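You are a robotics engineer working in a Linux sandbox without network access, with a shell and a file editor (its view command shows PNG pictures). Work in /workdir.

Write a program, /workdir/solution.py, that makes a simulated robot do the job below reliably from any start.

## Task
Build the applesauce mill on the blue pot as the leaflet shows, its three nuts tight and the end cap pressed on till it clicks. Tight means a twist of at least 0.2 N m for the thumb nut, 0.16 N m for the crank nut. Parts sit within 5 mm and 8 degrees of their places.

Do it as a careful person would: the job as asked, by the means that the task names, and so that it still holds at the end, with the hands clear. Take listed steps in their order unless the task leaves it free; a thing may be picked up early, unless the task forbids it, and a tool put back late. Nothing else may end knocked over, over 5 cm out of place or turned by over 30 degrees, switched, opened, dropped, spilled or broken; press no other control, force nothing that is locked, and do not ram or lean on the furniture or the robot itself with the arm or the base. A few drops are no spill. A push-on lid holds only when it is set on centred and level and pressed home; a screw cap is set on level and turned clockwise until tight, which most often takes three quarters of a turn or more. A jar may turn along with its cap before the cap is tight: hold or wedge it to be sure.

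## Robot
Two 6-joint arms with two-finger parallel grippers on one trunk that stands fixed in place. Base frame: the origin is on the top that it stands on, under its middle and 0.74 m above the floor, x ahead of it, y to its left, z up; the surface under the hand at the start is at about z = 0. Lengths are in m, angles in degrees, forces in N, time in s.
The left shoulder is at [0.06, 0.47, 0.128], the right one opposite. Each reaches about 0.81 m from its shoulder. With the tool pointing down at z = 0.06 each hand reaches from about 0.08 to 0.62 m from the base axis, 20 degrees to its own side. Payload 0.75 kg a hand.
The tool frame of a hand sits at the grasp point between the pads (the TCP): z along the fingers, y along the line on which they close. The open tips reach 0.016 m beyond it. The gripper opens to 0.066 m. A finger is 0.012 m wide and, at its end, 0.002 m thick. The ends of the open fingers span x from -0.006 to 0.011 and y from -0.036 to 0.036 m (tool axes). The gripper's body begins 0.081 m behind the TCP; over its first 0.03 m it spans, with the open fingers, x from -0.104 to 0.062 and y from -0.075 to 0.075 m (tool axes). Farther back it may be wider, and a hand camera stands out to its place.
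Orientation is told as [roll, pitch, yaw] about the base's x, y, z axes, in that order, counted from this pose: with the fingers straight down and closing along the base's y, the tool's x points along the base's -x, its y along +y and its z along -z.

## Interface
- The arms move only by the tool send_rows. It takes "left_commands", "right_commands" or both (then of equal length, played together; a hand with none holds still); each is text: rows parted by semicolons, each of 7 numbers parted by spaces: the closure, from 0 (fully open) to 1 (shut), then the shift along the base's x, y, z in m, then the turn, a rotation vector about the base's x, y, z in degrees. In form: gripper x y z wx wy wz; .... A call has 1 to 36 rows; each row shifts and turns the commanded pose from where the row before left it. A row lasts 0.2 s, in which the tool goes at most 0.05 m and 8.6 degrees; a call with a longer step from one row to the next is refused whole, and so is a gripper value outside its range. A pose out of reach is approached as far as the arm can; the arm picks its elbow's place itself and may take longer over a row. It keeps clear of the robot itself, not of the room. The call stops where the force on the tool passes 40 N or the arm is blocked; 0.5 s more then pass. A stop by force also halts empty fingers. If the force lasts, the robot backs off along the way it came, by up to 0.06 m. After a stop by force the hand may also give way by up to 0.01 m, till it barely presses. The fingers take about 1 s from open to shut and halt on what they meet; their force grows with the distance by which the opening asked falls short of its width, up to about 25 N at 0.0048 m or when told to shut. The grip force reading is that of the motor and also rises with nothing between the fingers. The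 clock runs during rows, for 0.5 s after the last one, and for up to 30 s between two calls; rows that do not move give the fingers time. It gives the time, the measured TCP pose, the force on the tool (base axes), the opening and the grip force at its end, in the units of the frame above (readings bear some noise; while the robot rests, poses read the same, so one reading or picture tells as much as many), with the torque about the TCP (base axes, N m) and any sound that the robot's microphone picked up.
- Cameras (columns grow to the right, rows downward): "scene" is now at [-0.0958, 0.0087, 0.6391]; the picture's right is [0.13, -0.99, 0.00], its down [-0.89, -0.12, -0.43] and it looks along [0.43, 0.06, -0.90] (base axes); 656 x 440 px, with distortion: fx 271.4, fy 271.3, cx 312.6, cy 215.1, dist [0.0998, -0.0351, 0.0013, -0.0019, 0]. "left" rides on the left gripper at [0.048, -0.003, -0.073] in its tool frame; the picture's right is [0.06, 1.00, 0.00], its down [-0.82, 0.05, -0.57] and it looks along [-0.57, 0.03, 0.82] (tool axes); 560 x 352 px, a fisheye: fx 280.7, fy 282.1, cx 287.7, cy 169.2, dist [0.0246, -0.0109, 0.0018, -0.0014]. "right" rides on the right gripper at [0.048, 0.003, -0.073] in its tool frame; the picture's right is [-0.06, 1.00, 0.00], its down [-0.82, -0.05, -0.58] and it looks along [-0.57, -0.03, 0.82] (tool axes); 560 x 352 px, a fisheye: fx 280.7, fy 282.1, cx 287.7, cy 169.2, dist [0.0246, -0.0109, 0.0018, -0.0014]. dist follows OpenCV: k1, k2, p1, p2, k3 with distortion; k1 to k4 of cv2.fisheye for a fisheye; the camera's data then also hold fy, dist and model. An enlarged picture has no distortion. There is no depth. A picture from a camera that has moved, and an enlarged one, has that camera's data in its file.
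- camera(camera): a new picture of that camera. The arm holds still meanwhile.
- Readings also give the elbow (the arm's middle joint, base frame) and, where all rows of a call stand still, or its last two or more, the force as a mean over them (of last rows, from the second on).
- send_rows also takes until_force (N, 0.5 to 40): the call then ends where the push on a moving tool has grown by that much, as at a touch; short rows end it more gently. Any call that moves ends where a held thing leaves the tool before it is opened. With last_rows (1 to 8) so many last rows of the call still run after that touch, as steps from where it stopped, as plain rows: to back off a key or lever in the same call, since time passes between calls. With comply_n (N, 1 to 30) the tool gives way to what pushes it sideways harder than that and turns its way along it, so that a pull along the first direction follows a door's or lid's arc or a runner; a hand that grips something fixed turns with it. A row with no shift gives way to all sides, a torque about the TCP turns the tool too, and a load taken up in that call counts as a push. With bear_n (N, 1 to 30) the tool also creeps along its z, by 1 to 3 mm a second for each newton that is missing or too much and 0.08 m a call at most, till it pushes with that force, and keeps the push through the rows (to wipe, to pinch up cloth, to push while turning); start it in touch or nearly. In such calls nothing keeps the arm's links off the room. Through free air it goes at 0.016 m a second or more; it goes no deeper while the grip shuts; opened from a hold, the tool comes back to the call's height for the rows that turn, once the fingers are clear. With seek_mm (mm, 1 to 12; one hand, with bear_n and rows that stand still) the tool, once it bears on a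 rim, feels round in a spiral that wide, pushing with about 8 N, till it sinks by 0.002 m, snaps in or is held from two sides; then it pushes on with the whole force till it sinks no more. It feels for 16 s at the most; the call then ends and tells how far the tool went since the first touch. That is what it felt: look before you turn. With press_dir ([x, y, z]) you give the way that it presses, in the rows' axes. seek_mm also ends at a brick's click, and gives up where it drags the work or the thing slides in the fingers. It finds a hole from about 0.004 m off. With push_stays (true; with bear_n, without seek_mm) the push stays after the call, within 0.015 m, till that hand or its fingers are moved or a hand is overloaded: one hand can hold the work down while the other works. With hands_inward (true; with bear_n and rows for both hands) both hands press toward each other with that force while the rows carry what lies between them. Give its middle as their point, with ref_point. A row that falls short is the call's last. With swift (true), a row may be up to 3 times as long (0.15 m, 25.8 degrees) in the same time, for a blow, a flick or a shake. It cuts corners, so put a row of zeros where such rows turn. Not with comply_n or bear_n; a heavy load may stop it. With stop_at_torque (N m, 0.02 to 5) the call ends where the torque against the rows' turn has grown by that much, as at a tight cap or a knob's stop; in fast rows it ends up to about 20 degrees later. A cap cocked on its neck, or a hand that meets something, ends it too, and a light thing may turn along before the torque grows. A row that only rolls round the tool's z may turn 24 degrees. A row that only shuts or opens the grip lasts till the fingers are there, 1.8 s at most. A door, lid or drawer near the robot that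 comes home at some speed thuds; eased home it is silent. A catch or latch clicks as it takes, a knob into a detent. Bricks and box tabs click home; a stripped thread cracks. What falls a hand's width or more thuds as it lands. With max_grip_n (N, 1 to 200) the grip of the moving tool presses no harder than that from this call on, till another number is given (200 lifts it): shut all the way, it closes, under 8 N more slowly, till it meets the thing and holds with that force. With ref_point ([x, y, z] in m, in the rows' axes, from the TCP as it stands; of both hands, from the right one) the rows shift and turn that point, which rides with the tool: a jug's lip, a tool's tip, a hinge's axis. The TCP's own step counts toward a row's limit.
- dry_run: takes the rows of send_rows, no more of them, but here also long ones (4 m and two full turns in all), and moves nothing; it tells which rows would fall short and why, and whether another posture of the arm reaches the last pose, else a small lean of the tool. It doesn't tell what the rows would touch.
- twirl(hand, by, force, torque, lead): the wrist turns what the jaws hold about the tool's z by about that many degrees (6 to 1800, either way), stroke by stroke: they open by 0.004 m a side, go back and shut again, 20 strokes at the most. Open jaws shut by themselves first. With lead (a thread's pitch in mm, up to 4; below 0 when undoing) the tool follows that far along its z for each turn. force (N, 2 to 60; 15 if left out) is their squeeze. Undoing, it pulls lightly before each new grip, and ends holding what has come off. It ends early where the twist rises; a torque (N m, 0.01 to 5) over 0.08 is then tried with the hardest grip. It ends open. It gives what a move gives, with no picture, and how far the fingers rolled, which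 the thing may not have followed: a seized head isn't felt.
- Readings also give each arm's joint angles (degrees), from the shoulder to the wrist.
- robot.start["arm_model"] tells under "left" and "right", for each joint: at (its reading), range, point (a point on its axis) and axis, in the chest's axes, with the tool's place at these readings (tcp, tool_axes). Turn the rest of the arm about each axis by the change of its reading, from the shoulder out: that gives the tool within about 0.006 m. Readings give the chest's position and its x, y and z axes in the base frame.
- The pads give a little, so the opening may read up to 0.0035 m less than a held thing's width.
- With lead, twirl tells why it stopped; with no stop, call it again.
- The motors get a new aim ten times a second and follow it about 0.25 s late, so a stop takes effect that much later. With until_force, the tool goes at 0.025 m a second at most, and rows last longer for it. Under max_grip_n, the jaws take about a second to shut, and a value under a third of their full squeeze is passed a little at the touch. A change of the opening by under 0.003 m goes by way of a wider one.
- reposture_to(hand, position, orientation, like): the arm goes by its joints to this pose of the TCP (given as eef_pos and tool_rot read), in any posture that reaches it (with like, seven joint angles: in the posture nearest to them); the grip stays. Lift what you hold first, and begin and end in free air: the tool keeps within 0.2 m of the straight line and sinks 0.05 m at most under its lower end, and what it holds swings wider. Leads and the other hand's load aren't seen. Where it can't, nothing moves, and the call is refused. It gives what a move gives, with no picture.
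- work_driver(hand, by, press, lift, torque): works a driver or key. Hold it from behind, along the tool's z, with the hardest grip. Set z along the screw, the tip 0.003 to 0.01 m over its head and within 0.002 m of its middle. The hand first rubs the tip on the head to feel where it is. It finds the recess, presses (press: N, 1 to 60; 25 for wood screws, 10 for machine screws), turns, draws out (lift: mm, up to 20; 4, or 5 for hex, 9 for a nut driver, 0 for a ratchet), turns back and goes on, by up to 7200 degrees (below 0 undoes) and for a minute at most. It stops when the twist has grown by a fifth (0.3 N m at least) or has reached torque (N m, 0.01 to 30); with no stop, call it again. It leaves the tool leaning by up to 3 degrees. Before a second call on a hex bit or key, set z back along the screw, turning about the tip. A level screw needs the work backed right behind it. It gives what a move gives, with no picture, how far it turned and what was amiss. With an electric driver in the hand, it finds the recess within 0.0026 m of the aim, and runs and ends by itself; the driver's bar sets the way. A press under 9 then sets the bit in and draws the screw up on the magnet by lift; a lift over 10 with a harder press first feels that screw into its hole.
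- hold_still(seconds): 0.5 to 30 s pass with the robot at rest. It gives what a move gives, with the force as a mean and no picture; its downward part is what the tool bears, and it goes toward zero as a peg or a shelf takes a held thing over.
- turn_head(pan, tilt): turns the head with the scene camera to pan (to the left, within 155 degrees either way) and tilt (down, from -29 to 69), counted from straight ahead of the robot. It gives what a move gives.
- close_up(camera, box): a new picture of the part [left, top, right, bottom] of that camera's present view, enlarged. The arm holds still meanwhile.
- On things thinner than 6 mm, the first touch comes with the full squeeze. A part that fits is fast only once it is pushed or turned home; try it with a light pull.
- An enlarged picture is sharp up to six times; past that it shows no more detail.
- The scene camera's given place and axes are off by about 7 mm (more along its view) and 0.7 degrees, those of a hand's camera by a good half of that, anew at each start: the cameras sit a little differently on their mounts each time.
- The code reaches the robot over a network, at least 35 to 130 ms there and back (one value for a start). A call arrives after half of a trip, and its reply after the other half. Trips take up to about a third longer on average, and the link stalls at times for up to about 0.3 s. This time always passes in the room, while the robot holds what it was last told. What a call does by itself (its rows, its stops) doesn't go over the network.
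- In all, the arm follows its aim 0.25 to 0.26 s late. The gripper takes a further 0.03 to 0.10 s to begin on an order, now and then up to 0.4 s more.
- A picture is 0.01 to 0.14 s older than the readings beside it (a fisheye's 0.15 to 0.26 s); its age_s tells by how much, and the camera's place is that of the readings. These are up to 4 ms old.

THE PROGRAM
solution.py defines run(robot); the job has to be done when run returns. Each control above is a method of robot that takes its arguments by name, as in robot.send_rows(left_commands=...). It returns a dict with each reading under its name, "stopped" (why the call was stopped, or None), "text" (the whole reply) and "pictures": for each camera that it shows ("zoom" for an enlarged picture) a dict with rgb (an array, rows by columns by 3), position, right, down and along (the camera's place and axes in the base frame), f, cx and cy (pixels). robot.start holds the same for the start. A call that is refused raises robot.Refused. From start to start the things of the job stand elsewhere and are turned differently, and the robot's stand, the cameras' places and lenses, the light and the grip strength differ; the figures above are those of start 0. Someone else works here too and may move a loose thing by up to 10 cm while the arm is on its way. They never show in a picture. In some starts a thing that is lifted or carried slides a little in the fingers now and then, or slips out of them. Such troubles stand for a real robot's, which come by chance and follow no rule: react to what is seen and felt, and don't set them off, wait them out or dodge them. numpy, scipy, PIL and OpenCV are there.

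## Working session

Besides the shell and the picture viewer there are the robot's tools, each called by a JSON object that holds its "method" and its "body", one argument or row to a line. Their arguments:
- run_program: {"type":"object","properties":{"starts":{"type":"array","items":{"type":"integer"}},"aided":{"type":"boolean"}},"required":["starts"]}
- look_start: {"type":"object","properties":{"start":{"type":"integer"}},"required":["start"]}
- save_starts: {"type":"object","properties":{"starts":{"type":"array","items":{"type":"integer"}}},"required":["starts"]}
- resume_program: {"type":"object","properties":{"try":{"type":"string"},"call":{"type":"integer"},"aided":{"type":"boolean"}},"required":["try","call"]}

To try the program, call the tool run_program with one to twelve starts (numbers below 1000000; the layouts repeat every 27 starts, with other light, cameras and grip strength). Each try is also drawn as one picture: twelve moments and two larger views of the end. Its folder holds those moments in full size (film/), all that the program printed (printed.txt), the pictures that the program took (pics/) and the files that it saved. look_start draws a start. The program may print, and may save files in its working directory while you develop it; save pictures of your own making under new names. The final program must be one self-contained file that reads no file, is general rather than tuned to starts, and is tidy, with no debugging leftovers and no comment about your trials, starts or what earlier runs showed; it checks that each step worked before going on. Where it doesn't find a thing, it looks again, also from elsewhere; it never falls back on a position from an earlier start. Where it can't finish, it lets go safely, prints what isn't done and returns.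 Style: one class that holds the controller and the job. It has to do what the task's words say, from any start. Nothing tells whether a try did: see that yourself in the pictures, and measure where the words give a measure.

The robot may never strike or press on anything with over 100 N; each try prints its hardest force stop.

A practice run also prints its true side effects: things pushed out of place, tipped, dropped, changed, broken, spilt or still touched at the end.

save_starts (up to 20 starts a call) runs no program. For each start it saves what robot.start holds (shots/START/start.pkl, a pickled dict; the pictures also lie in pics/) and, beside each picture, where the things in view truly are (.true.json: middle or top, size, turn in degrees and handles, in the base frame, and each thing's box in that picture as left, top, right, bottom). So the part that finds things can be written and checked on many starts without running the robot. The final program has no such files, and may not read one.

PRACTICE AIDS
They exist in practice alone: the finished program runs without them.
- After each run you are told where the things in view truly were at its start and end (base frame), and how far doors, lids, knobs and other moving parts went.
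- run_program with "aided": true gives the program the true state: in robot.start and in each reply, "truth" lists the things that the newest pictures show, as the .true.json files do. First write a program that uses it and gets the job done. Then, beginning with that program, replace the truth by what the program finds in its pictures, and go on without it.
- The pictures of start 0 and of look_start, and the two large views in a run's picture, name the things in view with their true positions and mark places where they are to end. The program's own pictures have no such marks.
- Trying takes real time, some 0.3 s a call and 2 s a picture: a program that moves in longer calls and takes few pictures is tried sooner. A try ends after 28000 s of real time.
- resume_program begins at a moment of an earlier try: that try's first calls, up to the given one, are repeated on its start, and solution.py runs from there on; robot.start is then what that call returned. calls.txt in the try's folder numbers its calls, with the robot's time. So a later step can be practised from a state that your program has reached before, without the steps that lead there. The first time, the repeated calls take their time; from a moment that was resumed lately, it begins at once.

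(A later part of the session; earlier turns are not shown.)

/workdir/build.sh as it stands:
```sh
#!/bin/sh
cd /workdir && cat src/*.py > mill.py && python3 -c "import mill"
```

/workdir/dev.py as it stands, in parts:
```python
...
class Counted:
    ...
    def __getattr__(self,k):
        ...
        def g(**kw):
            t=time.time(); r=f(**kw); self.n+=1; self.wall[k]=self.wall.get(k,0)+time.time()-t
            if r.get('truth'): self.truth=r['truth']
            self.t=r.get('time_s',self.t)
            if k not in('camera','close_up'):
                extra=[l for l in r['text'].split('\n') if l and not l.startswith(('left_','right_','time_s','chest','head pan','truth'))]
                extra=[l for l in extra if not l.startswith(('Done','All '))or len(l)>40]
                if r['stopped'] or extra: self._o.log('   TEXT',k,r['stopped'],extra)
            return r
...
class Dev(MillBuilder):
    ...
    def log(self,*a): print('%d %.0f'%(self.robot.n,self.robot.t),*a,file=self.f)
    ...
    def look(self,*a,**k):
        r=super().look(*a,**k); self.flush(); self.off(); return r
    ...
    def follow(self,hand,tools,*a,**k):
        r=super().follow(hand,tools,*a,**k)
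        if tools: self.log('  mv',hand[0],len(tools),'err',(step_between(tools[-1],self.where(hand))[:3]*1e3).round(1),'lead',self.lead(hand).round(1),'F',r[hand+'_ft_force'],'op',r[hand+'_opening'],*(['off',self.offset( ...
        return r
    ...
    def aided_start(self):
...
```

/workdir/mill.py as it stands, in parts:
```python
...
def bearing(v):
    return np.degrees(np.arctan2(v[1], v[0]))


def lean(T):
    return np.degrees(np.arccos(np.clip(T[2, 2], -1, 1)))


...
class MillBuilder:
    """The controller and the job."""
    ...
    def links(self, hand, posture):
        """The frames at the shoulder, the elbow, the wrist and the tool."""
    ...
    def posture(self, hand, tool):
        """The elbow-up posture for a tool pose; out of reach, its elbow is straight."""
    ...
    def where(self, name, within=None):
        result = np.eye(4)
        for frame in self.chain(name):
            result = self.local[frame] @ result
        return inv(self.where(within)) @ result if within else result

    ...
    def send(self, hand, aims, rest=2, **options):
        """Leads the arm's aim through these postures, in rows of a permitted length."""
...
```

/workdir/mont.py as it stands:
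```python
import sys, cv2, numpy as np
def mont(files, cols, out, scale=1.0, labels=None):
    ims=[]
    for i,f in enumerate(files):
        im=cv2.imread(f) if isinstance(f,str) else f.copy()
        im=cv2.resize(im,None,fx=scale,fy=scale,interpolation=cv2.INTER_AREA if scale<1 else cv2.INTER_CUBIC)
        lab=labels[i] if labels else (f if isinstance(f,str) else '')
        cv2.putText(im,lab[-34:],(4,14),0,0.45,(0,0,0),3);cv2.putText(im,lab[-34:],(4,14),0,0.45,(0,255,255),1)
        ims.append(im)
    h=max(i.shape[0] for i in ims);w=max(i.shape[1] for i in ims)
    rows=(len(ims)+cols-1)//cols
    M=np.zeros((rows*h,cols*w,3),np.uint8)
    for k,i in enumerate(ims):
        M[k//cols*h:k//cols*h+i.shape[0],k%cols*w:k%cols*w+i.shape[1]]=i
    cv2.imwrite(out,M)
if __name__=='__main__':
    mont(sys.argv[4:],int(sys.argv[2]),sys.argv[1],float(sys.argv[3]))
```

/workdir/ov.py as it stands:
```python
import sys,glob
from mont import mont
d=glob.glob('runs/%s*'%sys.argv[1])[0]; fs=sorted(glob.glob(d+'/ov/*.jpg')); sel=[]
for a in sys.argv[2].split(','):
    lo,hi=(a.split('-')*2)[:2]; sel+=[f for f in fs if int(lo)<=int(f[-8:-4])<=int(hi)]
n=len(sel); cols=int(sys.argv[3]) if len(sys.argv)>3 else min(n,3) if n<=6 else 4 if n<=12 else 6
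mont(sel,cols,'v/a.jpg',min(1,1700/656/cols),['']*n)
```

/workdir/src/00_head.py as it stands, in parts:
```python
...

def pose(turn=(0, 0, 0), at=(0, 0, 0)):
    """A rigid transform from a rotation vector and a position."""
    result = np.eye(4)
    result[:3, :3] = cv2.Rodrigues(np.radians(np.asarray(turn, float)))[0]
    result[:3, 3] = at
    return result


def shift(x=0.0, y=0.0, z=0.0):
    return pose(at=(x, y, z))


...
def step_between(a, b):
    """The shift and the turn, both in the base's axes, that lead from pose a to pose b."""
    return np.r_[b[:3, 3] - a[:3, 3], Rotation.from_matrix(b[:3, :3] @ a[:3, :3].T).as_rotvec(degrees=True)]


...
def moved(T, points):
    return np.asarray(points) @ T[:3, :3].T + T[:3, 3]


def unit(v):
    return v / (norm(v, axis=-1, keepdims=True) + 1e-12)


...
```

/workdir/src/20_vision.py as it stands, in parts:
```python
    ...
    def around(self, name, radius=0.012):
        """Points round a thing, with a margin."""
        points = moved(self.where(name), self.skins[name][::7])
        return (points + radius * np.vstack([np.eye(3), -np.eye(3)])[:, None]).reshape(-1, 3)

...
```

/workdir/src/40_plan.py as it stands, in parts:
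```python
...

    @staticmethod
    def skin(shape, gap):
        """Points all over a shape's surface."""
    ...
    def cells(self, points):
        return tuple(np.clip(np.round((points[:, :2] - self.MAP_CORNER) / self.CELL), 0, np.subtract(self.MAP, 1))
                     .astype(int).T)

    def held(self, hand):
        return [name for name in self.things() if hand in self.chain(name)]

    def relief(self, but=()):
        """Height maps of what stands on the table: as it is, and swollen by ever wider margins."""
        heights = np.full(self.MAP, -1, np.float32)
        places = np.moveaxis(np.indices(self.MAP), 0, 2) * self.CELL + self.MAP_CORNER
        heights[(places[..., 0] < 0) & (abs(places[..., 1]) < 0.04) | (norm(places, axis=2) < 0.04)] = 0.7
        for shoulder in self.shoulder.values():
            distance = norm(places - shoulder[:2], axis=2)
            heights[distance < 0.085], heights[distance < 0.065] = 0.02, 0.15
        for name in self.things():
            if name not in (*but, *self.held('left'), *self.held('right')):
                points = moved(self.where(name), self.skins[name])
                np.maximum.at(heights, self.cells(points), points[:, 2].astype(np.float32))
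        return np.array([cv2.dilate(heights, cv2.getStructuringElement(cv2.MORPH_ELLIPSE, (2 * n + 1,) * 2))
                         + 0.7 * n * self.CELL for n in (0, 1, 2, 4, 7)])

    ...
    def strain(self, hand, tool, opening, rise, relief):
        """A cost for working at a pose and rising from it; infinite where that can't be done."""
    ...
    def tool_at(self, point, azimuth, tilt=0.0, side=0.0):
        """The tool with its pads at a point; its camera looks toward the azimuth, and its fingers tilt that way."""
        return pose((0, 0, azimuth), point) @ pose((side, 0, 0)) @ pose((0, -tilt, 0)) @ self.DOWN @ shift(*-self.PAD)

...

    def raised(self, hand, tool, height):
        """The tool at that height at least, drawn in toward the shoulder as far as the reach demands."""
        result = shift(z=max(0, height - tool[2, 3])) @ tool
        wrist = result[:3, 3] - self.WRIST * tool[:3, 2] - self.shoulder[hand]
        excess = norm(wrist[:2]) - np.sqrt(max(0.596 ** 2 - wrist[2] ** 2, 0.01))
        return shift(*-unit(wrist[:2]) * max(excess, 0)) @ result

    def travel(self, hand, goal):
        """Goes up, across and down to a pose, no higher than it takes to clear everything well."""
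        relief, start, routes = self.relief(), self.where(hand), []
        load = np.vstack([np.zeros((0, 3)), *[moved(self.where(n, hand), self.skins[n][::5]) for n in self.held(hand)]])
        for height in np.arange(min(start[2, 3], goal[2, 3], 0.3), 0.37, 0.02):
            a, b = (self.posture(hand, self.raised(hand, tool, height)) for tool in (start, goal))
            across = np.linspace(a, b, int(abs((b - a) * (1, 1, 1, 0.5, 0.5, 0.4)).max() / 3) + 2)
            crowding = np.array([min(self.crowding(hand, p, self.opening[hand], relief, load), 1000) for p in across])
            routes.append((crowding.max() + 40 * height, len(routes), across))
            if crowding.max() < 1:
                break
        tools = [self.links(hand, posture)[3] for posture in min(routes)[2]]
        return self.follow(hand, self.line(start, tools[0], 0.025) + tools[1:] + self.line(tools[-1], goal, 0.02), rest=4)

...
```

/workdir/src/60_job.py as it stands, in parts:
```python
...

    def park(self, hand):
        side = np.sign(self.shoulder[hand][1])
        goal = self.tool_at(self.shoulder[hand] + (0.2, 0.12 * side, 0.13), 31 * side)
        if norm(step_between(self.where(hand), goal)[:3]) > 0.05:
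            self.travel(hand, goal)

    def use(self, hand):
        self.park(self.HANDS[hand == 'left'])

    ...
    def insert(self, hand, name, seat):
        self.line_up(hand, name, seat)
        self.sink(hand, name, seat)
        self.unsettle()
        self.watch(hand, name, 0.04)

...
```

```bash
cd /workdir && sed -i "s/'head pan','truth'))\]/'head pan','truth','left joints allow','right joints allow'))]/" dev.py && cat > lg.sh <<'E'
#!/bin/sh
# lg.sh RUN from to [width]
awk -v a=$2 -v b=$3 '$1>=a && $1<=b' /workdir/runs/$1*/log.txt | grep -v 'None \["[a-z]* joints allow' | sed 's/  */ /g;s/\[ /[/g;s/\. / /g;s/first thumb nut/tn1/g;s/second thumb nut/tn2/g' | cut -c1-${4:-230}
E
chmod +x lg.sh; ./lg.sh 013_start0 226 274 | grep -v TRUE; python3 ov.py 013_start0 225-274
```

```text
226 371 mv l 13 err [-3.4 -0.7 2.3] lead [0.2 -0.2 0.3 -0.1 0.1 0.1] F [7.3, -13.7, 4.8] op 0.0169 off [-2.4 -2.4 100.3 -0.1 -0.3 0.2]
227 371 PIC 227 left bowl q0.89 s1.3 n300; sieve q0.91 s1.1 n84; spindle q0.84 s0.8 n66; paddle q0.85 s1.2 n121; spring q0.85 s1.9 n97
227 371 off [-1.93 -2.89 100.88 0.11 0.24 0.47]
228 373 mv l 3 err [0.6 1.4 3.9] lead [-0 -0.3 0.4 0.1 -0.1 0.1] F [7.3, -13.7, 5.5] op 0.0169 off [-0.2 1.4 86.9 -0.3 -0.3 0.5]
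229 373 PIC 229 left bowl q0.92 s0.8 n104; sieve q0.88 s1.0 n101; spindle q0.90 s0.6 n139; paddle q0.77 s0.7 n258; spring q0.70 s1.3 n261
229 373 off [0.05 1.47 86.76 -0.56 -0.83 0.38]
230 375 mv l 1 err [0.5 2.2 6.6] lead [-0.2 0.7 0.3 -0 0.1 0.1] F [-1.2, 3.2, -0.7] op 0.0169 off [-0.3 2 86.6 -0.3 -0.8 0.1]
231 376 mv l 1 err [0.2 0.1 2 ] lead [-0.2 0.7 0.4 0 -0.1 -0.1] F [0.4, -1.6, 3.8] op 0.0169 off [0.2 0.1 80 -0.3 -0.2 -0.1]
232 377 mv l 2 err [0.4 -0.4 0.2] lead [-0.2 0.4 0.9 0.3 -0.6 -0.3] F [1.2, -1.4, 4.6] op 0.0169 off [0.5 -0.2 72.1 -0 0.3 -0.1]
233 378 mv l 2 err [0.3 -0.7 -0.4] lead [-0.1 -1.1 1 0.1 -0.6 -0.2] F [5.9, -9.2, 3.8] op 0.0169 off [0.5 -0.3 63.7 0.2 0.3 -0.2]
234 379 mv l 2 err [0.2 -0.2 -0 ] lead [0 -1.1 1 -0.2 -0.8 -0.3] F [5.6, -10.3, 4.6] op 0.0169 off [0.2 0.1 55.7 0.3 0.4 -0.2]
235 380 mv l 2 err [0.7 0.5 -2.8] lead [0 -1 0.4 -0.2 -0.2 -0.3] F [7.1, -11.6, 4.4] op 0.0169 off [0.2 0.9 44.9 0.3 0.4 -0.1]
236 381 mv l 2 err [-0.6 0.2 -3 ] lead [-0.2 -1 0.2 0.1 -0.2 -0.2] F [7.5, -10.9, 3.6] op 0.0169 off [-0.8 -0.2 34 -0 0.5 -0 ]
237 383 mv l 2 err [-0.8 0.6 -1.4] lead [-0.2 -0.9 0.4 0.4 -0.4 -0.3] F [3.9, -8.3, 2.2] op 0.0165 off [-1.2 0.1 24.6 -0 0.5 -0.1]
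238 384 mv l 3 err [-0 0.7 0.8] lead [-0.2 -0.6 0.5 0.2 -0.4 -0.3] F [6.0, -7.2, 3.2] op 0.0165 off [-0.5 0.6 17.4 0 0.2 -0.2]
239 385 mv l 2 err [0.1 0.6 3.2] lead [-0.2 0.6 0.6 0.1 -0.5 -0.3] F [2.6, -2.3, 4.7] op 0.0165 off [-0.2 0.5 12.6 -0 -0.1 -0.2]
240 386 mv l 2 err [-0.1 -0.2 -0.1] lead [-0.1 0.5 0.7 -0.1 -0.5 -0.3] F [1.9, -1.3, 4.5] op 0.0165 off [-0 -0.2 4.5 0.1 0.2 -0.2]
241 388 mv l 2 err [-0.4 -0.6 2.6] lead [0.1 0.6 0.9 -0.1 -0.7 -0.4] F [4.2, -6.5, 14.9] op 0.0164 off [-0 -0.7 -0.4 0 0 -0.4]
242 388 PIC 242 left bowl q0.82 s1.5 n54; sieve q0.72 s2.4 n137; spindle* q0.90 s1.0 n162; paddle q0.78 s2.0 n235; spring q0.89 s0.7 n89
242 388 off [0.56 -0 -0.9 0.12 0.17 -0.2 ]
244 391 mv l 4 err [1.4 -1.2 -3.9] lead [-0 -0.7 0.1 -0.1 -0.1 -0.1] F [0.1, 0.7, -6.0] op 0.0323 off [0.6 -0 -0.9 0.1 0.2 -0.2]
245 391 PIC 245 left bowl q0.96 s4.7 n111; sieve* q0.98 s2.1 n83; spindle* q0.82 s1.8 n236; paddle q0.76 s1.7 n362; spring q0.96 s1.6 n132
245 391 off [0.39 0.04 -2.52 -0.49 0.45 0.33]
247 400 mv l 34 err [-3.4 4.1 7.3] lead [-0.2 0 0.4 0 -0.2 -0.1] F [6.1, 3.5, 5.9] op 0.0323 off [0.4 0 -2.5 -0.5 0.5 0.3]
248 400 PIC 248 scene pot q0.77 s1.1 n169; collar q0.85 s0.8 n161; bowl q0.75 s1.2 n791; sieve* q0.86 s2.1 n44; spindle q0.81 s5.0 n124; paddle* q0.84 s1.2 n282; spring* q0.84 s2.8 n65
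248 400 off [1.29 2.81 -5.54 -3.11 2.98 0.87]
248 400 SAVE before washer wall 413
248 400 PICK washer left tilt 0
249 408 mv l 25 err [-8.5 -1.2 -0.9] lead [0.2 0.7 -0.4 -0.1 0.2 0.1] F [-9.4, 9.3, -0.9] op 0.066
250 408 PIC 250 left leaflet q0.88 s3.3 n44; tn2 q0.73 s1.0 n78; washer q0.88 s1.8 n387
251 410 mv l 4 err [0.1 -2.9 1.3] lead [0.2 0.6 0.4 0.1 -0.2 -0.1] F [2.1, -1.2, 3.9] op 0.04
252 410 PIC 252 left washer q0.88 s1.5 n809
253 411 mv l 1 err [0.6 -0.3 -1.7] lead [0.2 0.3 0.4 0.1 -0.1 -0.1] F [2.0, -1.8, 3.8] op 0.04
254 412 mv l 1 err [-0.9 0.1 -3 ] lead [0.2 0.4 0.3 0.1 -0 -0.1] F [2.1, -2.7, 8.1] op 0.04
255 413 mv l 1 err [-0.8 0.2 -1 ] lead [0.1 -0.1 0.3 0.1 -0.2 -0.1] F [1.4, -2.1, 3.1] op 0.0401
256 414 mv l 1 err [-0.4 0.5 -0.9] lead [-0 -0.7 0.3 0.1 -0.2 0.1] F [-2.9, 2.7, 0.1] op 0.0401
258 417 mv l 4 err [1.1 -0.3 -11.3] lead [-0 -0.7 0.4 -0.1 -0.1 0.1] F [1.3, -1.3, -5.8] op 0.0241
259 417 PIC 259 left washer q0.82 s0.9 n655
259 417 HELD washer [-0.91 0.07 -0.79 0.09 -0.79 -0.07] 0.0241
259 417 SAVE held washer wall 427
260 422 mv l 13 err [2.8 -1.4 6.5] lead [-0.2 -0.6 0.4 0.1 -0.1 0.1] F [6.3, -9.1, 1.5] op 0.0232 off [3.5 0.3 81.4 -0.3 -0.7 0.7]
261 422 PIC 261 left bowl q0.86 s1.4 n296; sieve q0.96 s3.1 n53; spindle* q0.80 s1.8 n70; paddle! q0.80 s6.4 n101; spring* q0.94 s3.4 n38; washer q0.92 s0.8 n156
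261 422 off [5.04 -0.66 76.96 -0.77 -1.54 0.38]
262 424 mv l 3 err [-1.7 -0.3 2.7] lead [0.1 -0.6 0.4 -0.1 -0.2 0.1] F [4.5, -7.1, 1.4] op 0.0232 off [-1.2 -1 62.7 0.1 -0 -0.2]
263 424 PIC 263 left bowl q0.92 s1.5 n144; sieve* q0.83 s1.1 n99; spindle q0.46 s2.2 n116; paddle* q0.78 s1.9 n234; spring* q0.98 s2.2 n59; washer q0.89 s0.3 n368
263 424 off [-1.21 -6.69 63.21 2.66 -0.22 -1.63]
264 425 mv l 1 err [-0.3 0.1 -0.1] lead [0.2 -0.7 0.4 -0.1 -0.1 0.1] F [7.8, -13.7, 4.3] op 0.0232 off [-0.3 0.1 56.9 0.4 0.2 -0.1]
265 426 mv l 1 err [0.4 -0.5 -0.7] lead [0.1 -0.7 0.4 -0.1 -0 0.1] F [7.5, -13.1, 4.4] op 0.0232 off [0.6 -0.3 54.3 -0.1 -0 0.1]
266 427 mv l 1 err [0.3 -0.1 0.7] lead [-0.1 -0.6 0.4 0.1 -0.1 0.1] F [7.4, -12.5, 4.1] op 0.0232 off [0.4 0 54.2 -0.1 -0.1 0.1]
267 428 mv l 2 err [-0.2 0.4 1.9] lead [-0.2 -0.1 -0 0.1 0.3 -0.3] F [7.8, -11.7, 6.4] op 0.0232 off [-0.2 0.1 48.1 -0.3 -0.5 -0.4]
268 430 mv l 2 err [-1.1 -0.3 6.7] lead [-0.1 1.8 0 0.3 0.6 -0.4] F [5.3, -8.0, 14.3] op 0.0232 off [-0.4 -1.2 46.7 -0.9 -1.2 -0.3]
269 430 PIC 269 left bowl q0.91 s0.9 n268; sieve q0.92 s2.2 n73; spindle q0.78 s3.0 n60; paddle q0.83 s2.4 n189; spring q0.97 s4.0 n41; washer q0.87 s2.2 n261
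269 430 off [1.86 -2.22 47.02 -1.13 -1.24 -7.72]
271 433 mv l 4 err [-0.8 0.6 4.1] lead [-0.1 0.7 -0.4 0 0.1 -0.1] F [-6.1, 10.5, -7.2] op 0.0401 off [1.9 -2.2 47 -1.1 -1.2 -7.7]
272 433 PIC 272 left bowl q0.88 s1.1 n258; sieve* q0.84 s0.9 n98; spindle* q0.73 s3.0 n64; paddle q0.49 s2.2 n185; spring* q0.99 s2.5 n79; washer! q0.37 s1.7 n341
272 433 off [1.82 -2.25 47.04 -1.11 -1.32 -7.94]
273 441 mv l 30 err [-2.6 2.4 3.9] lead [-0.2 -0.2 0.4 -0 -0.1 -0.1] F [6.8, 3.4, 4.2] op 0.0401 off [1.8 -2.3 47 -1.1 -1.3 -7.9]
274 441 PIC 274 scene pot q0.81 s1.1 n46; collar q0.97 s2.1 n34; bowl q0.83 s1.9 n601; sieve! q0.29 s1.0 n67; spindle q0.71 s2.5 n98; paddle* q0.88 s3.5 n212; spring* q0.71 s4.9 n63; washer! q0.21 s2.4 n236
274 441 off [1.79 -2.23 47.1 -1.14 -1.36 -7.97]
274 441 SAVE before bar wall 455
274 441 PICK bar right tilt 0
```

View /workdir/v/a.jpg

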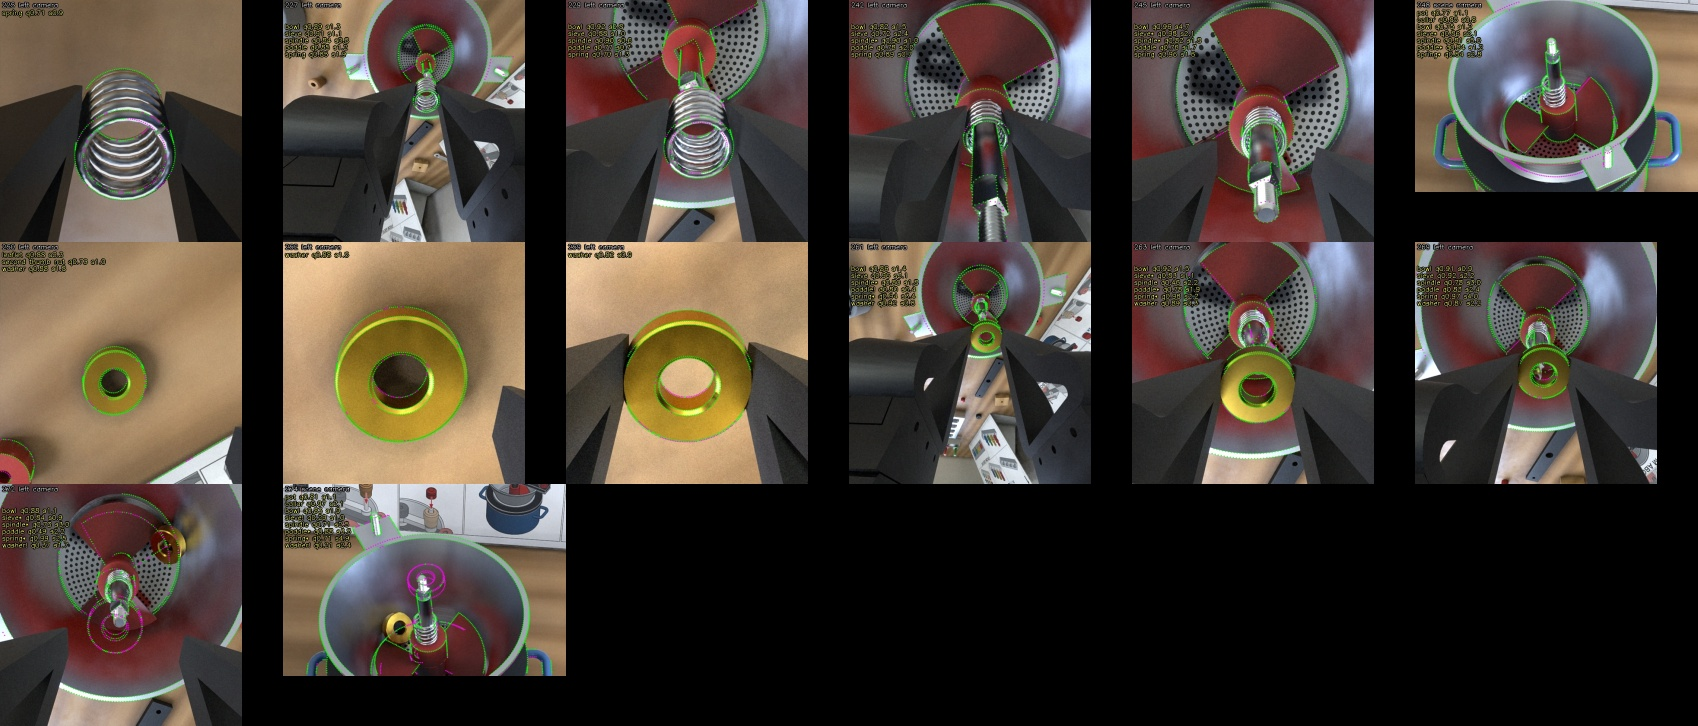

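```bash
cd /workdir && ./lg.sh 013_start0 283 296 330| grep -v TRUE; ls runs/013_start0/film; python3 - <<'E'
from mont import mont
import glob
fs=sorted(glob.glob('runs/013_start0/film/*'))
mont(fs[-5:]+['runs/013_start0/ov/%04d.jpg'%i for i in (283,285,291)],4,'v/a.jpg',.6)
E
```

```text
283 457 PIC 283 right bar q0.93 s1.5 n381
283 457 HELD bar [-0.96 -0.06 -0.6 -0.01 -0.18 -0 ] 0.0312
284 462 mv r 16 err [15.1 -2.2 10.7] lead [0.2 0.7 -0.4 0.1 0.2 -0.1] F [4.9, -33.4, 0.3] op 0.0312
285 462 PIC 285 right bar q0.89 s0.8 n379
286 463 TEXT send_rows stopped in row 2 (right hand): the force on the tool passed its limit at 40 N (the readings are from after the stop); the commanded pose is now the measured one ["right joints allow a turn about the tool's z of: [170.0, -170.0]", 'stops so far: 1, the hardest at 40 N', 'stopped in row 2 (right hand): the f
286 463 mv r 6 err [17.2 -0.8 26.3] lead [0 0 0 0 0 0.] F [2.1, 6.2, 1.1] op 0.0312
287 465 TEXT send_rows stopped in row 9 (right hand): the force on the tool passed its limit at 40 N (the readings are from after the stop); the commanded pose is now the measured one ["right joints allow a turn about the tool's z of: [170.0, -170.0]", 'stops so far: 2, the hardest at 40 N', 'stopped in row 9 (right hand): the f
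287 465 mv r 8 err [18.2 -0.6 30.1] lead [0 0 0 0 0 0.] F [-0.9, -13.1, -3.5] op 0.0312
289 469 mv r 4 err [-1.2 -1.1 -8.7] lead [-0 -0.7 -0.4 -0.1 0.2 -0.1] F [0.2, -3.3, -5.9] op 0.0462
289 469 PICK bar left tilt 0
291 480 mv r 44 err [29.7 -8.9 27.2] lead [-0.2 -0.7 0.4 0 -0.1 -0.1] F [7.9, -4.3, 7.0] op 0.0462
293 490 mv l 42 err [-2.1 3.6 -2.3] lead [0 0.6 0 -0.1 -0.1 -0.1] F [0.3, -0.6, 4.7] op 0.066
294 490 PIC 294 left bar q0.92 s2.0 n320
295 492 mv l 4 err [-1.6 2.4 -1.6] lead [0.2 0.7 -0 0.1 -0.1 -0 ] F [-0.9, -1.3, 4.5] op 0.046
296 492 PIC 296 left bar q0.92 s0.5 n403
00_0s.png
01_24s.png
02_46s.png
03_78s.png
04_107s.png
05_132s.png
06_175s.png
07_216s.png
08_276s.png
09_353s.png
10_422s.png
11_529s.png[ WARN:0@0.047] global loadsave.cpp:275 findDecoder imread_('runs/013_start0/ov/0291.jpg'): can't open/read file: check file path/integrity
Traceback (most recent call last):
  File "<stdin>", line 4, in <module>
  File "/workdir/mont.py", line 6, in mont
    im=cv2.resize(im,None,fx=scale,fy=scale,interpolation=cv2.INTER_AREA if scale<1 else cv2.INTER_CUBIC)
cv2.error: OpenCV(4.12.0) /io/opencv/modules/imgproc/src/resize.cpp:4208: error: (-215:Assertion failed) !ssize.empty() in function 'resize'
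```

View /workdir/v/a.jpg

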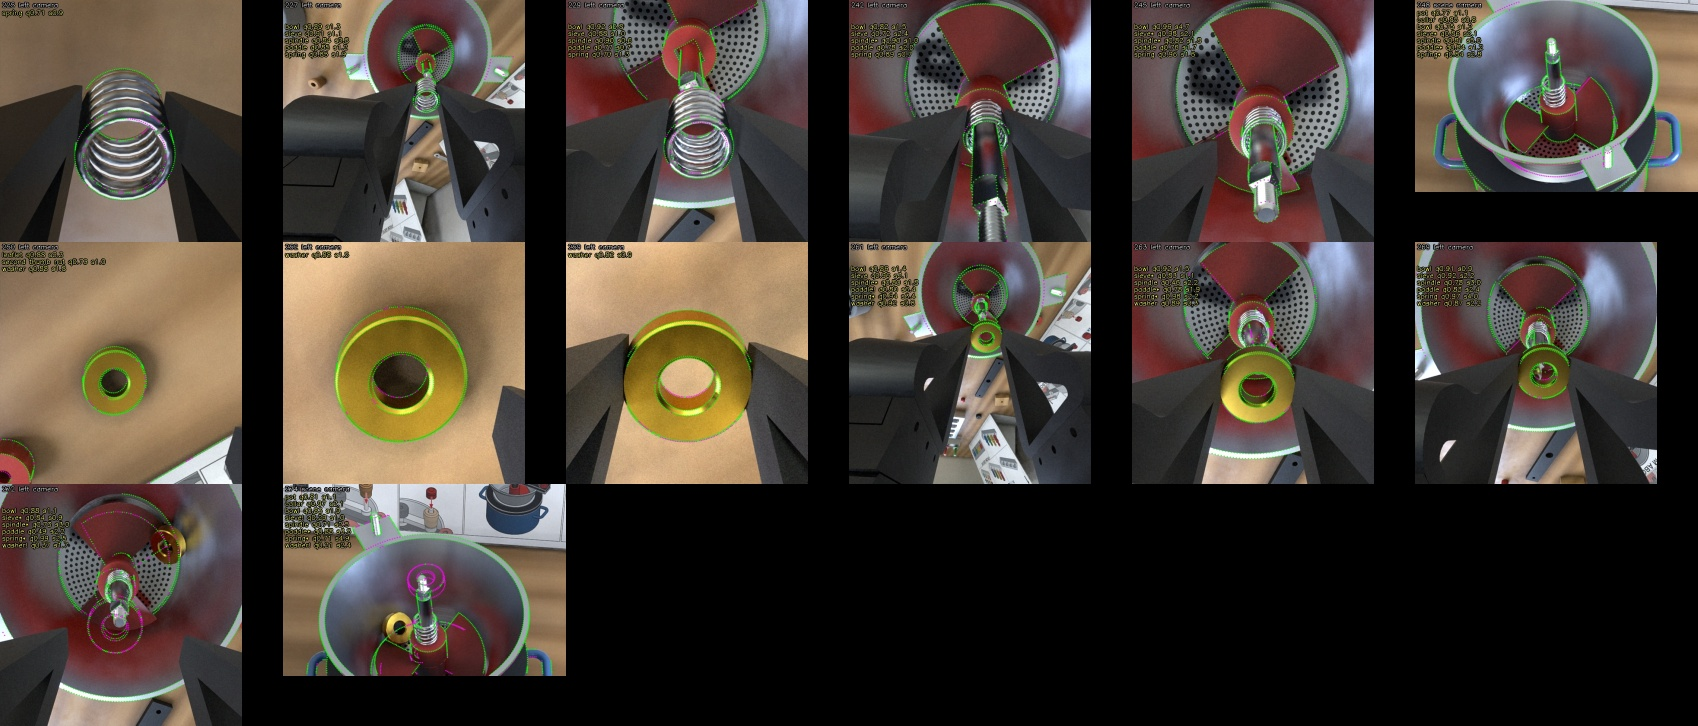

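```bash
cd /workdir && cat >> dev.py <<'E'

def load(run,tag,cls=MillBuilder,_base={}):
    import glob
    st=pickle.load(open(glob.glob('/workdir/runs/%s*/st/%s.pkl'%(run,tag if isinstance(tag,str) else 'p%04d'%tag))[0],'rb'))
    if not _base:
        class R: start=pickle.load(open('/workdir/shots/0/start.pkl','rb'))
        _base.update(MillBuilder(R).__dict__)
    m=cls.__new__(cls); m.__dict__.update(_base); m.__dict__.update(st)
    if 'pic' in st:
        m.pic['rgb']=cv2.imdecode(m.pic['rgb'],1); m.pic['smooth']=cv2.GaussianBlur(m.pic['rgb'].astype(np.float32),(0,0),.8)
    return m
E
python3 - <<'E'
from dev import *
from mont import mont
import glob
fs=sorted(glob.glob('runs/013_start0/film/*'))
mont(fs[-1:]+['runs/013_start0/ov/%04d.jpg'%i for i in (283,285,294)]+sorted(glob.glob('runs/013_start0/ov/030*'))[:2],3,'v/a.jpg',.7)
for i in (283,285,294):
    m=load('013_start0',i)
    for n in ('bar','right','left','pot'): print(i,n,m.where(n)[:3,3]*1e3,bearing(m.where(n)[:,0]),lean(m.where(n)), m.posture(n,m.where(n)) if n in m.HANDS else '')
E
```

```text
283 bar [ 407.38 -180.36   18.68] -93.30646221267544 1.4726034260703913 
283 right [ 406.88 -177.83   35.7 ] -93.27128472223252 178.49506223683468 [ 40.19  38.31  77.97  -0.23  65.21 -46.43]
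283 left [257.59 593.02 273.69] -148.8520322532307 179.45180624023806 [ 31.61 -12.31  93.42   0.32  98.45   0.51]
283 pot [288.47  88.69   0.22] -84.86094753004674 0.19621579651111895 
285 bar [111.94  97.26  30.49] -93.6505142303077 1.9213195229965556 
285 right [111.65  97.87  47.4 ] -93.65524698316277 178.22779068959872 [85.11 60.55 35.48 -0.89 82.44 -1.11]
285 left [257.29 592.83 273.69] -148.85075591258328 179.45199819692365 [ 31.61 -12.38  93.47   0.32  98.46   0.51]
285 pot [288.48  88.71   0.21] -84.86016025346538 0.1944520405444586 
294 bar [113.31 100.04   0.  ] -94.06009498405254 0.0 
294 right [ 290.26 -599.87  296.98] 148.69194285438124 178.3365370554088 [-29.52  -6.45  84.03   0.11 100.75   1.8 ]
294 left [111.48 101.62  91.79] 85.48589514688514 179.1030788591433 [-82.05  19.56  95.05  -0.    66.29  12.47]
294 pot [288.48  88.71   0.21] -84.86017596562961 0.1945642782144113 
```

View /workdir/v/a.jpg

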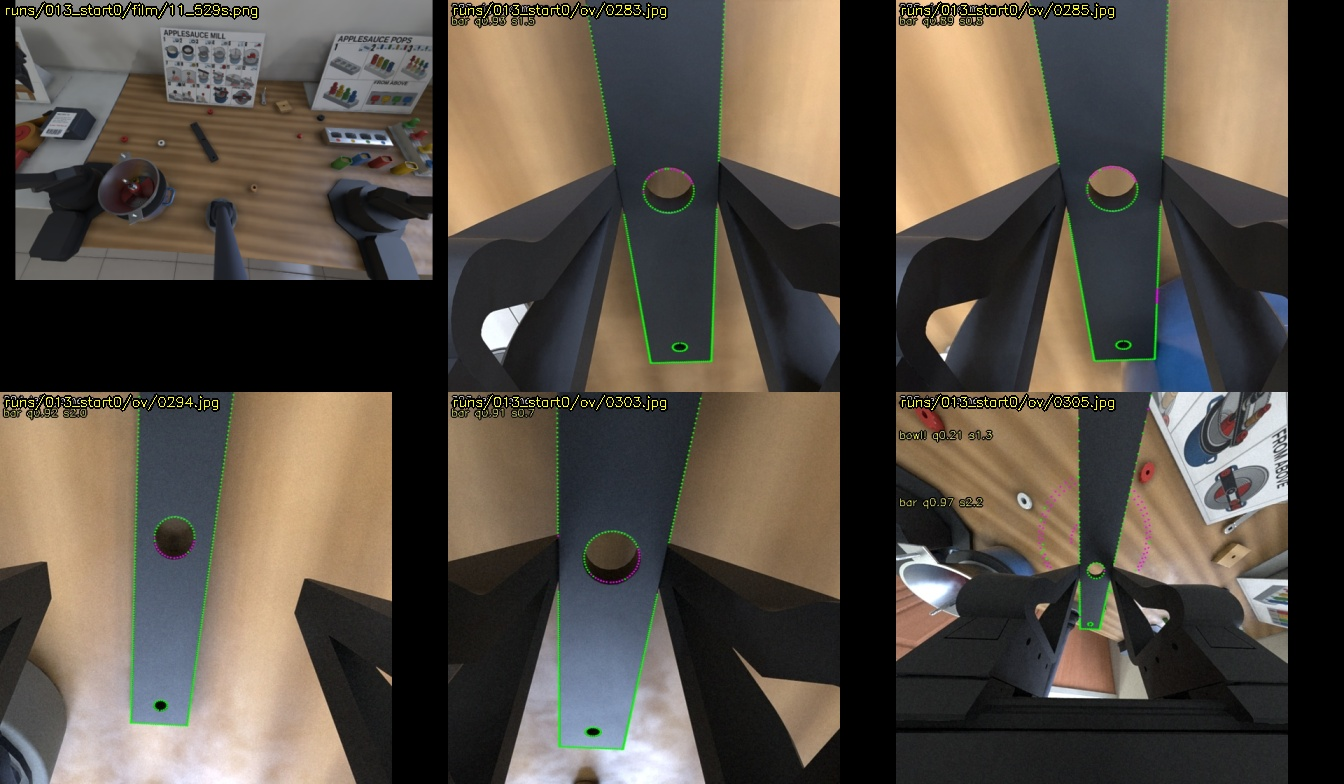

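```bash
cd /workdir && ls runs/013_start0/ov | head -40 | tr '\n' ' '; python3 ov.py 013_start0 9,38,65,98,108,127
```

```text
0001.jpg 0002.jpg 0006.jpg 0007.jpg 0008.jpg 0009.jpg 0010.jpg 0011.jpg 0013.jpg 0015.jpg 0022.jpg 0024.jpg 0026.jpg 0031.jpg 0034.jpg 0036.jpg 0038.jpg 0040.jpg 0047.jpg 0049.jpg 0051.jpg 0060.jpg 0063.jpg 0065.jpg 0068.jpg 0070.jpg 0077.jpg 0079.jpg 0081.jpg 0090.jpg 0093.jpg 0096.jpg 0098.jpg 0100.jpg 0108.jpg 0110.jpg 0112.jpg 0121.jpg 0124.jpg 0127.jpg 
```

View /workdir/v/a.jpg

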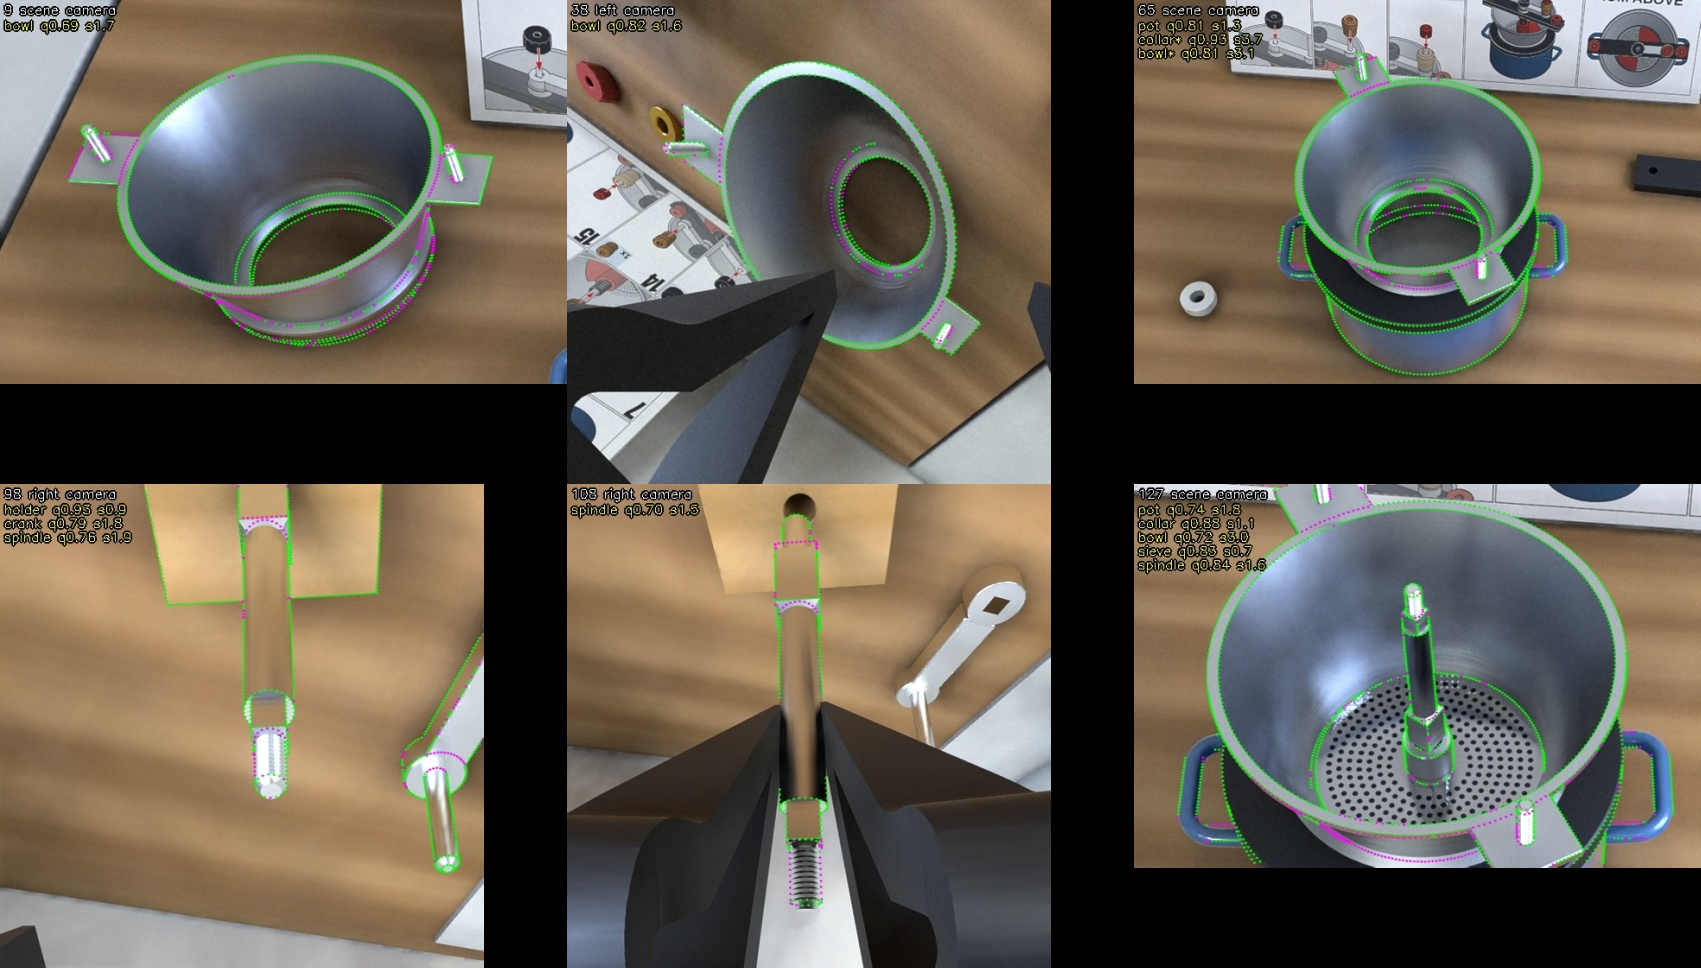

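```bash
cd /workdir && cat > solution.py <<'E'
import sys; sys.path.insert(0,'/workdir')
from dev import *
def run(robot):
    m=Dev(robot); m.aided_start()
    S=int(os.getcwd().split('start')[-1])
    if S==14:
        h='left'; out=[]
        for r,tilt,az in [(r,t,a) for r in (.11,.14,.17) for t,a in ((0,0),(0,90),(0,160),(-15,0),(15,160),(-30,0),(30,160),(45,160),(30,120))]:
            c=m.shoulder[h]*(1,1,0)+r*np.array([np.cos(-1.3),np.sin(-1.3),0])+(0,0,.005)
            G=m.tool_at(c,np.degrees(-1.3)+az,tilt); a=m.aim[h]; mid=m.posture(h,shift(.02,-.09,.06)@G)
            T=[m.links(h,q)[3] for q in np.linspace(a,mid,8)]+m.line(m.links(h,mid)[3],G,.011)
            t=time.time()
            rr=m.robot.dry_run(left_commands=';'.join(' '.join('%.5f'%v for v in (.4,*step_between(x,y))) for x,y in zip(T,T[1:])))
            out.append((r,tilt,az,T,rr['text'],time.time()-t))
        pickle.dump(out,open('dry.pkl','wb')); return
    for n in ('bowl','pot','collar','paddle','spindle','crank','cap','bush','spring','grip','sieve','first thumb nut','bar'):
        P=moved(m.where(n),m.skins[n]); c=(P.min(0)+P.max(0))/2; size=np.ptp(P,axis=0).max(); relief=m.relief(); opts=[]
        for h in m.HANDS:
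          for az in range(0,360,15):
            for d in (.11,.14,.17):
              for z in (.03,.05,.08,.1):
                X=m.tool_at((0,0,0),az,55); C=X@m.local[h+' camera']
                X=shift(*(np.r_[c[:2]-(d+size/2)*np.array([np.cos(np.radians(az)),np.sin(np.radians(az))]),z]-C[:3,3]))@X
                if abs(X[1,3])>.38 or X[0,3]>.48: continue
                s=m.strain(h,X,.066,.03,relief)
                if s<np.inf:
                    line=np.linspace((X@m.local[h+' camera'])[:3,3],c,30); rl=m.relief([n])[1] if not opts else rl
                    opts.append((s+100*abs(z-c[2])+20*d+10*(rl[m.cells(line)]>line[:,2]-.01).sum(),len(opts),h,X))
        if not opts: continue
        _,_,h,X=min(opts); m.use(h); m.travel(h,X); m.send(h,[],rest=3)
        m.look(h+' camera',[n],m.around(n,.008))
E
python3 - <<'E'
s=open('/workdir/src/40_plan.py').read()
a=s.index('    def raised(self'); b=s.index('    @staticmethod\n    def line')
s=s[:a]+'''    def raised(self, hand, tool, height=0.0, inward=0.0):
        """The tool at that height at least, drawn toward the shoulder by that much, or more if the reach demands."""
        result = shift(z=max(0, height - tool[2, 3])) @ tool
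        wrist = result[:3, 3] - self.WRIST * tool[:3, 2] - self.shoulder[hand]
        excess = norm(wrist[:2]) - np.sqrt(max(0.596 ** 2 - wrist[2] ** 2, 0.01))
        return shift(*-unit(wrist[:2]) * max(excess, inward)) @ result

    def route(self, hand, goal):
        """A way up, across and down to a pose, no higher or longer than it takes to clear everything well."""
        relief, start = self.relief(), self.where(hand)
        load = np.vstack([np.zeros((0, 3)), *[moved(self.where(n, hand), self.skins[n][::5]) for n in self.held(hand)]])

        def crowding(tool):
            return self.crowding(hand, self.posture(hand, tool), self.opening[hand], relief, load)

        level = [(z, z, 0, 0, 0.5) for z in np.arange(min(start[2, 3], goal[2, 3], 0.3), 0.35, 0.02)]
        arched = self.random.uniform((0.02, 0.02, 0.1, 0, 0.2), (0.3, 0.3, 0.38, 0.15, 0.8), (150, 5))
        least, best = np.inf, None
        for tried, (first, last, top, inward, share) in enumerate([*level, *arched]):
            a, c = self.posture(hand, self.raised(hand, start, first)), self.posture(hand, self.raised(hand, goal, last))
            b = self.posture(hand, self.raised(hand, self.links(hand, a + share * (c - a))[3], top, inward))
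            across = [self.links(hand, posture)[3] for posture in (a, *self.sweep(a, b), *self.sweep(b, c))]
            up, down = self.line(start, across[0], 0.03), self.line(across[-1], goal, 0.025)
            length, worst = 0.3 * len(up + across + down), 0
            for tool in self.random.permutation(across):
                worst = max(worst, crowding(tool))
                if length + worst >= least:
                    break
            if length + worst < least and all(crowding(tool) < np.inf for tool in up + down[:-1]):
                least, best, clear = length + worst, up + across[1:] + down, worst < 3
            if best is not None and clear and tried >= len(level) - 1:
                break
        if best is None:
            raise Mishap(f'the {hand} hand finds no free way')
        return best

    @staticmethod
    def sweep(a, b):
        return list(np.linspace(a, b, int(abs((b - a) / (4.5, 5, 6, 8, 8, 8)).max()) + 2)[1:])

'''+s[b:]
s=s.replace('''        heights[(places[..., 0] < 0) & (abs(places[..., 1]) < 0.04) | (norm(places, axis=2) < 0.04)] = 0.7
''','''        heights[norm(places, axis=2) < 0.056] = 0.08
        heights[(places[..., 0] < 0.01) & (abs(places[..., 1]) < 0.03)] = 0.7
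''')
open('/workdir/src/40_plan.py','w').write(s)
s=open('/workdir/src/60_job.py').read()
s=s.replace('''    def park(self''','''    def travel(self, hand, goal):
        self.follow(hand, self.route(hand, goal), rest=4)

    def park(self''')
open('/workdir/src/60_job.py','w').write(s)
s=open('/workdir/src/00_head.py').read()
s=s.replace('''def pose(turn''','''Mishap = RuntimeError


def pose(turn''',1).replace("width')\n\n\nMishap","width')\nMishap")
open('/workdir/src/00_head.py','w').write(s)
E
./build.sh
```

```text
(no output)
```

{"method": "run_program", "body": {
  "starts": [14,9],
  "aided": true
}}

```text
start 14: the program ran to its end; ended at 16 s after 38 calls; force stops 0; side effects: none; picture: runs/014_start14/film.png
truly, at the start (base frame, m): enamel pot middle [0.348, 0.075, 0.04], turned -90.0 degrees; pot collar middle [0.324, -0.134, 0.009], turned -88.0 degrees; mill bowl middle [0.401, 0.381, 0.051], turned -86.0 degrees; sieve disc middle [0.197, 0.19, 0.011], turned -76.0 degrees; spindle middle [0.374, -0.288, 0.06], turned -90.0 degrees; sweep paddle middle [0.145, -0.287, 0.02], turned -176.0 degrees; spring middle [0.476, -0.35, 0.012], turned 16.0 degrees; thrust washer middle [0.097, 0.366, 0.004], turned 161.0 degrees; bridge bar middle [0.452, -0.166, 0.005], turned -94.0 degrees; bearing bush middle [0.261, 0.37, 0.009], turned -97.0 degrees; crank middle [0.511, -0.094, 0.025], turned -95.0 degrees; wooden grip middle [0.541, -0.323, 0.016], turned 140.0 degrees; thumb nut middle [0.252, 0.309, 0.007], turned -20.0 degrees; thumb nut middle [0.368, 0.241, 0.007], turned 163.0 degrees; crank nut middle [0.577, -0.192, 0.008], turned 62.0 degrees; end cap middle [0.43, -0.33, 0.008], turned -66.0 degrees
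truly, at the end (base frame, m): enamel pot middle [0.348, 0.075, 0.04], turned -90.0 degrees; pot collar middle [0.324, -0.134, 0.009], turned -88.0 degrees; mill bowl middle [0.401, 0.381, 0.051], turned -86.0 degrees; sieve disc middle [0.197, 0.19, 0.011], turned -76.0 degrees; spindle middle [0.374, -0.288, 0.06], turned -90.0 degrees; sweep paddle middle [0.145, -0.287, 0.02], turned -176.0 degrees; spring middle [0.476, -0.35, 0.012], turned 16.0 degrees; thrust washer middle [0.097, 0.366, 0.004], turned 161.0 degrees; bridge bar middle [0.452, -0.166, 0.005], turned -94.0 degrees; bearing bush middle [0.261, 0.37, 0.009], turned -97.0 degrees; crank middle [0.511, -0.094, 0.025], turned -95.0 degrees; wooden grip middle [0.541, -0.323, 0.016], turned 140.0 degrees; thumb nut middle [0.252, 0.309, 0.007], turned -20.0 degrees; thumb nut middle [0.368, 0.241, 0.007], turned 163.0 degrees; crank nut middle [0.577, -0.192, 0.008], turned 62.0 degrees; end cap middle [0.43, -0.33, 0.008], turned -66.0 degrees

start 9: the program ran to its end; ended at 161 s after 62 calls; force stops 0; side effects: mill spring is still touched; picture: runs/014_start9/film.png
truly, at the start (base frame, m): enamel pot middle [0.283, 0.05, 0.04], turned 178.0 degrees; pot collar middle [0.247, -0.144, 0.009], turned 3.0 degrees; mill bowl middle [0.488, 0.428, 0.051], turned 100.0 degrees; sieve disc middle [0.397, 0.207, 0.011], turned 11.0 degrees; spindle middle [0.407, -0.309, 0.06], turned -90.0 degrees; sweep paddle middle [0.251, -0.314, 0.02], turned 14.0 degrees; spring middle [0.444, -0.016, 0.012], turned -40.0 degrees; thrust washer middle [0.304, 0.207, 0.004], turned -99.0 degrees; bridge bar middle [0.432, -0.149, 0.005], turned -91.0 degrees; bearing bush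 middle [0.19, 0.234, 0.009], turned 158.0 degrees; crank middle [0.537, -0.311, 0.025], turned -152.0 degrees; wooden grip middle [0.381, -0.133, 0.016], turned 167.0 degrees; thumb nut middle [0.333, 0.459, 0.007], turned 37.0 degrees; thumb nut middle [0.335, 0.394, 0.007], turned -101.0 degrees; crank nut middle [0.446, 0.034, 0.008], turned -7.0 degrees; end cap middle [0.494, 0.038, 0.008], turned 161.0 degrees
truly, at the end (base frame, m): enamel pot middle [0.283, 0.05, 0.04], turned 178.0 degrees; pot collar middle [0.247, -0.144, 0.009], turned 3.0 degrees; mill bowl middle [0.488, 0.428, 0.051], turned 100.0 degrees; sieve disc middle [0.397, 0.207, 0.011], turned 11.0 degrees; spindle middle [0.407, -0.309, 0.06], turned -90.0 degrees; sweep paddle middle [0.166, -0.309, 0.02], turned 12.0 degrees; spring middle [0.444, -0.016, 0.012], turned -40.0 degrees; thrust washer middle [0.304, 0.207, 0.004], turned -99.0 degrees; bridge bar middle [0.432, -0.149, 0.005], turned -91.0 degrees; bearing bush middle [0.19, 0.234, 0.009], turned 158.0 degrees; crank middle [0.537, -0.311, 0.025], turned -152.0 degrees; wooden grip middle [0.381, -0.133, 0.016], turned 167.0 degrees; thumb nut middle [0.333, 0.459, 0.007], turned 37.0 degrees; thumb nut middle [0.335, 0.394, 0.007], turned -101.0 degrees; crank nut middle [0.446, 0.034, 0.008], turned -7.0 degrees; end cap middle [0.494, 0.038, 0.008], turned 161.0 degrees
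```

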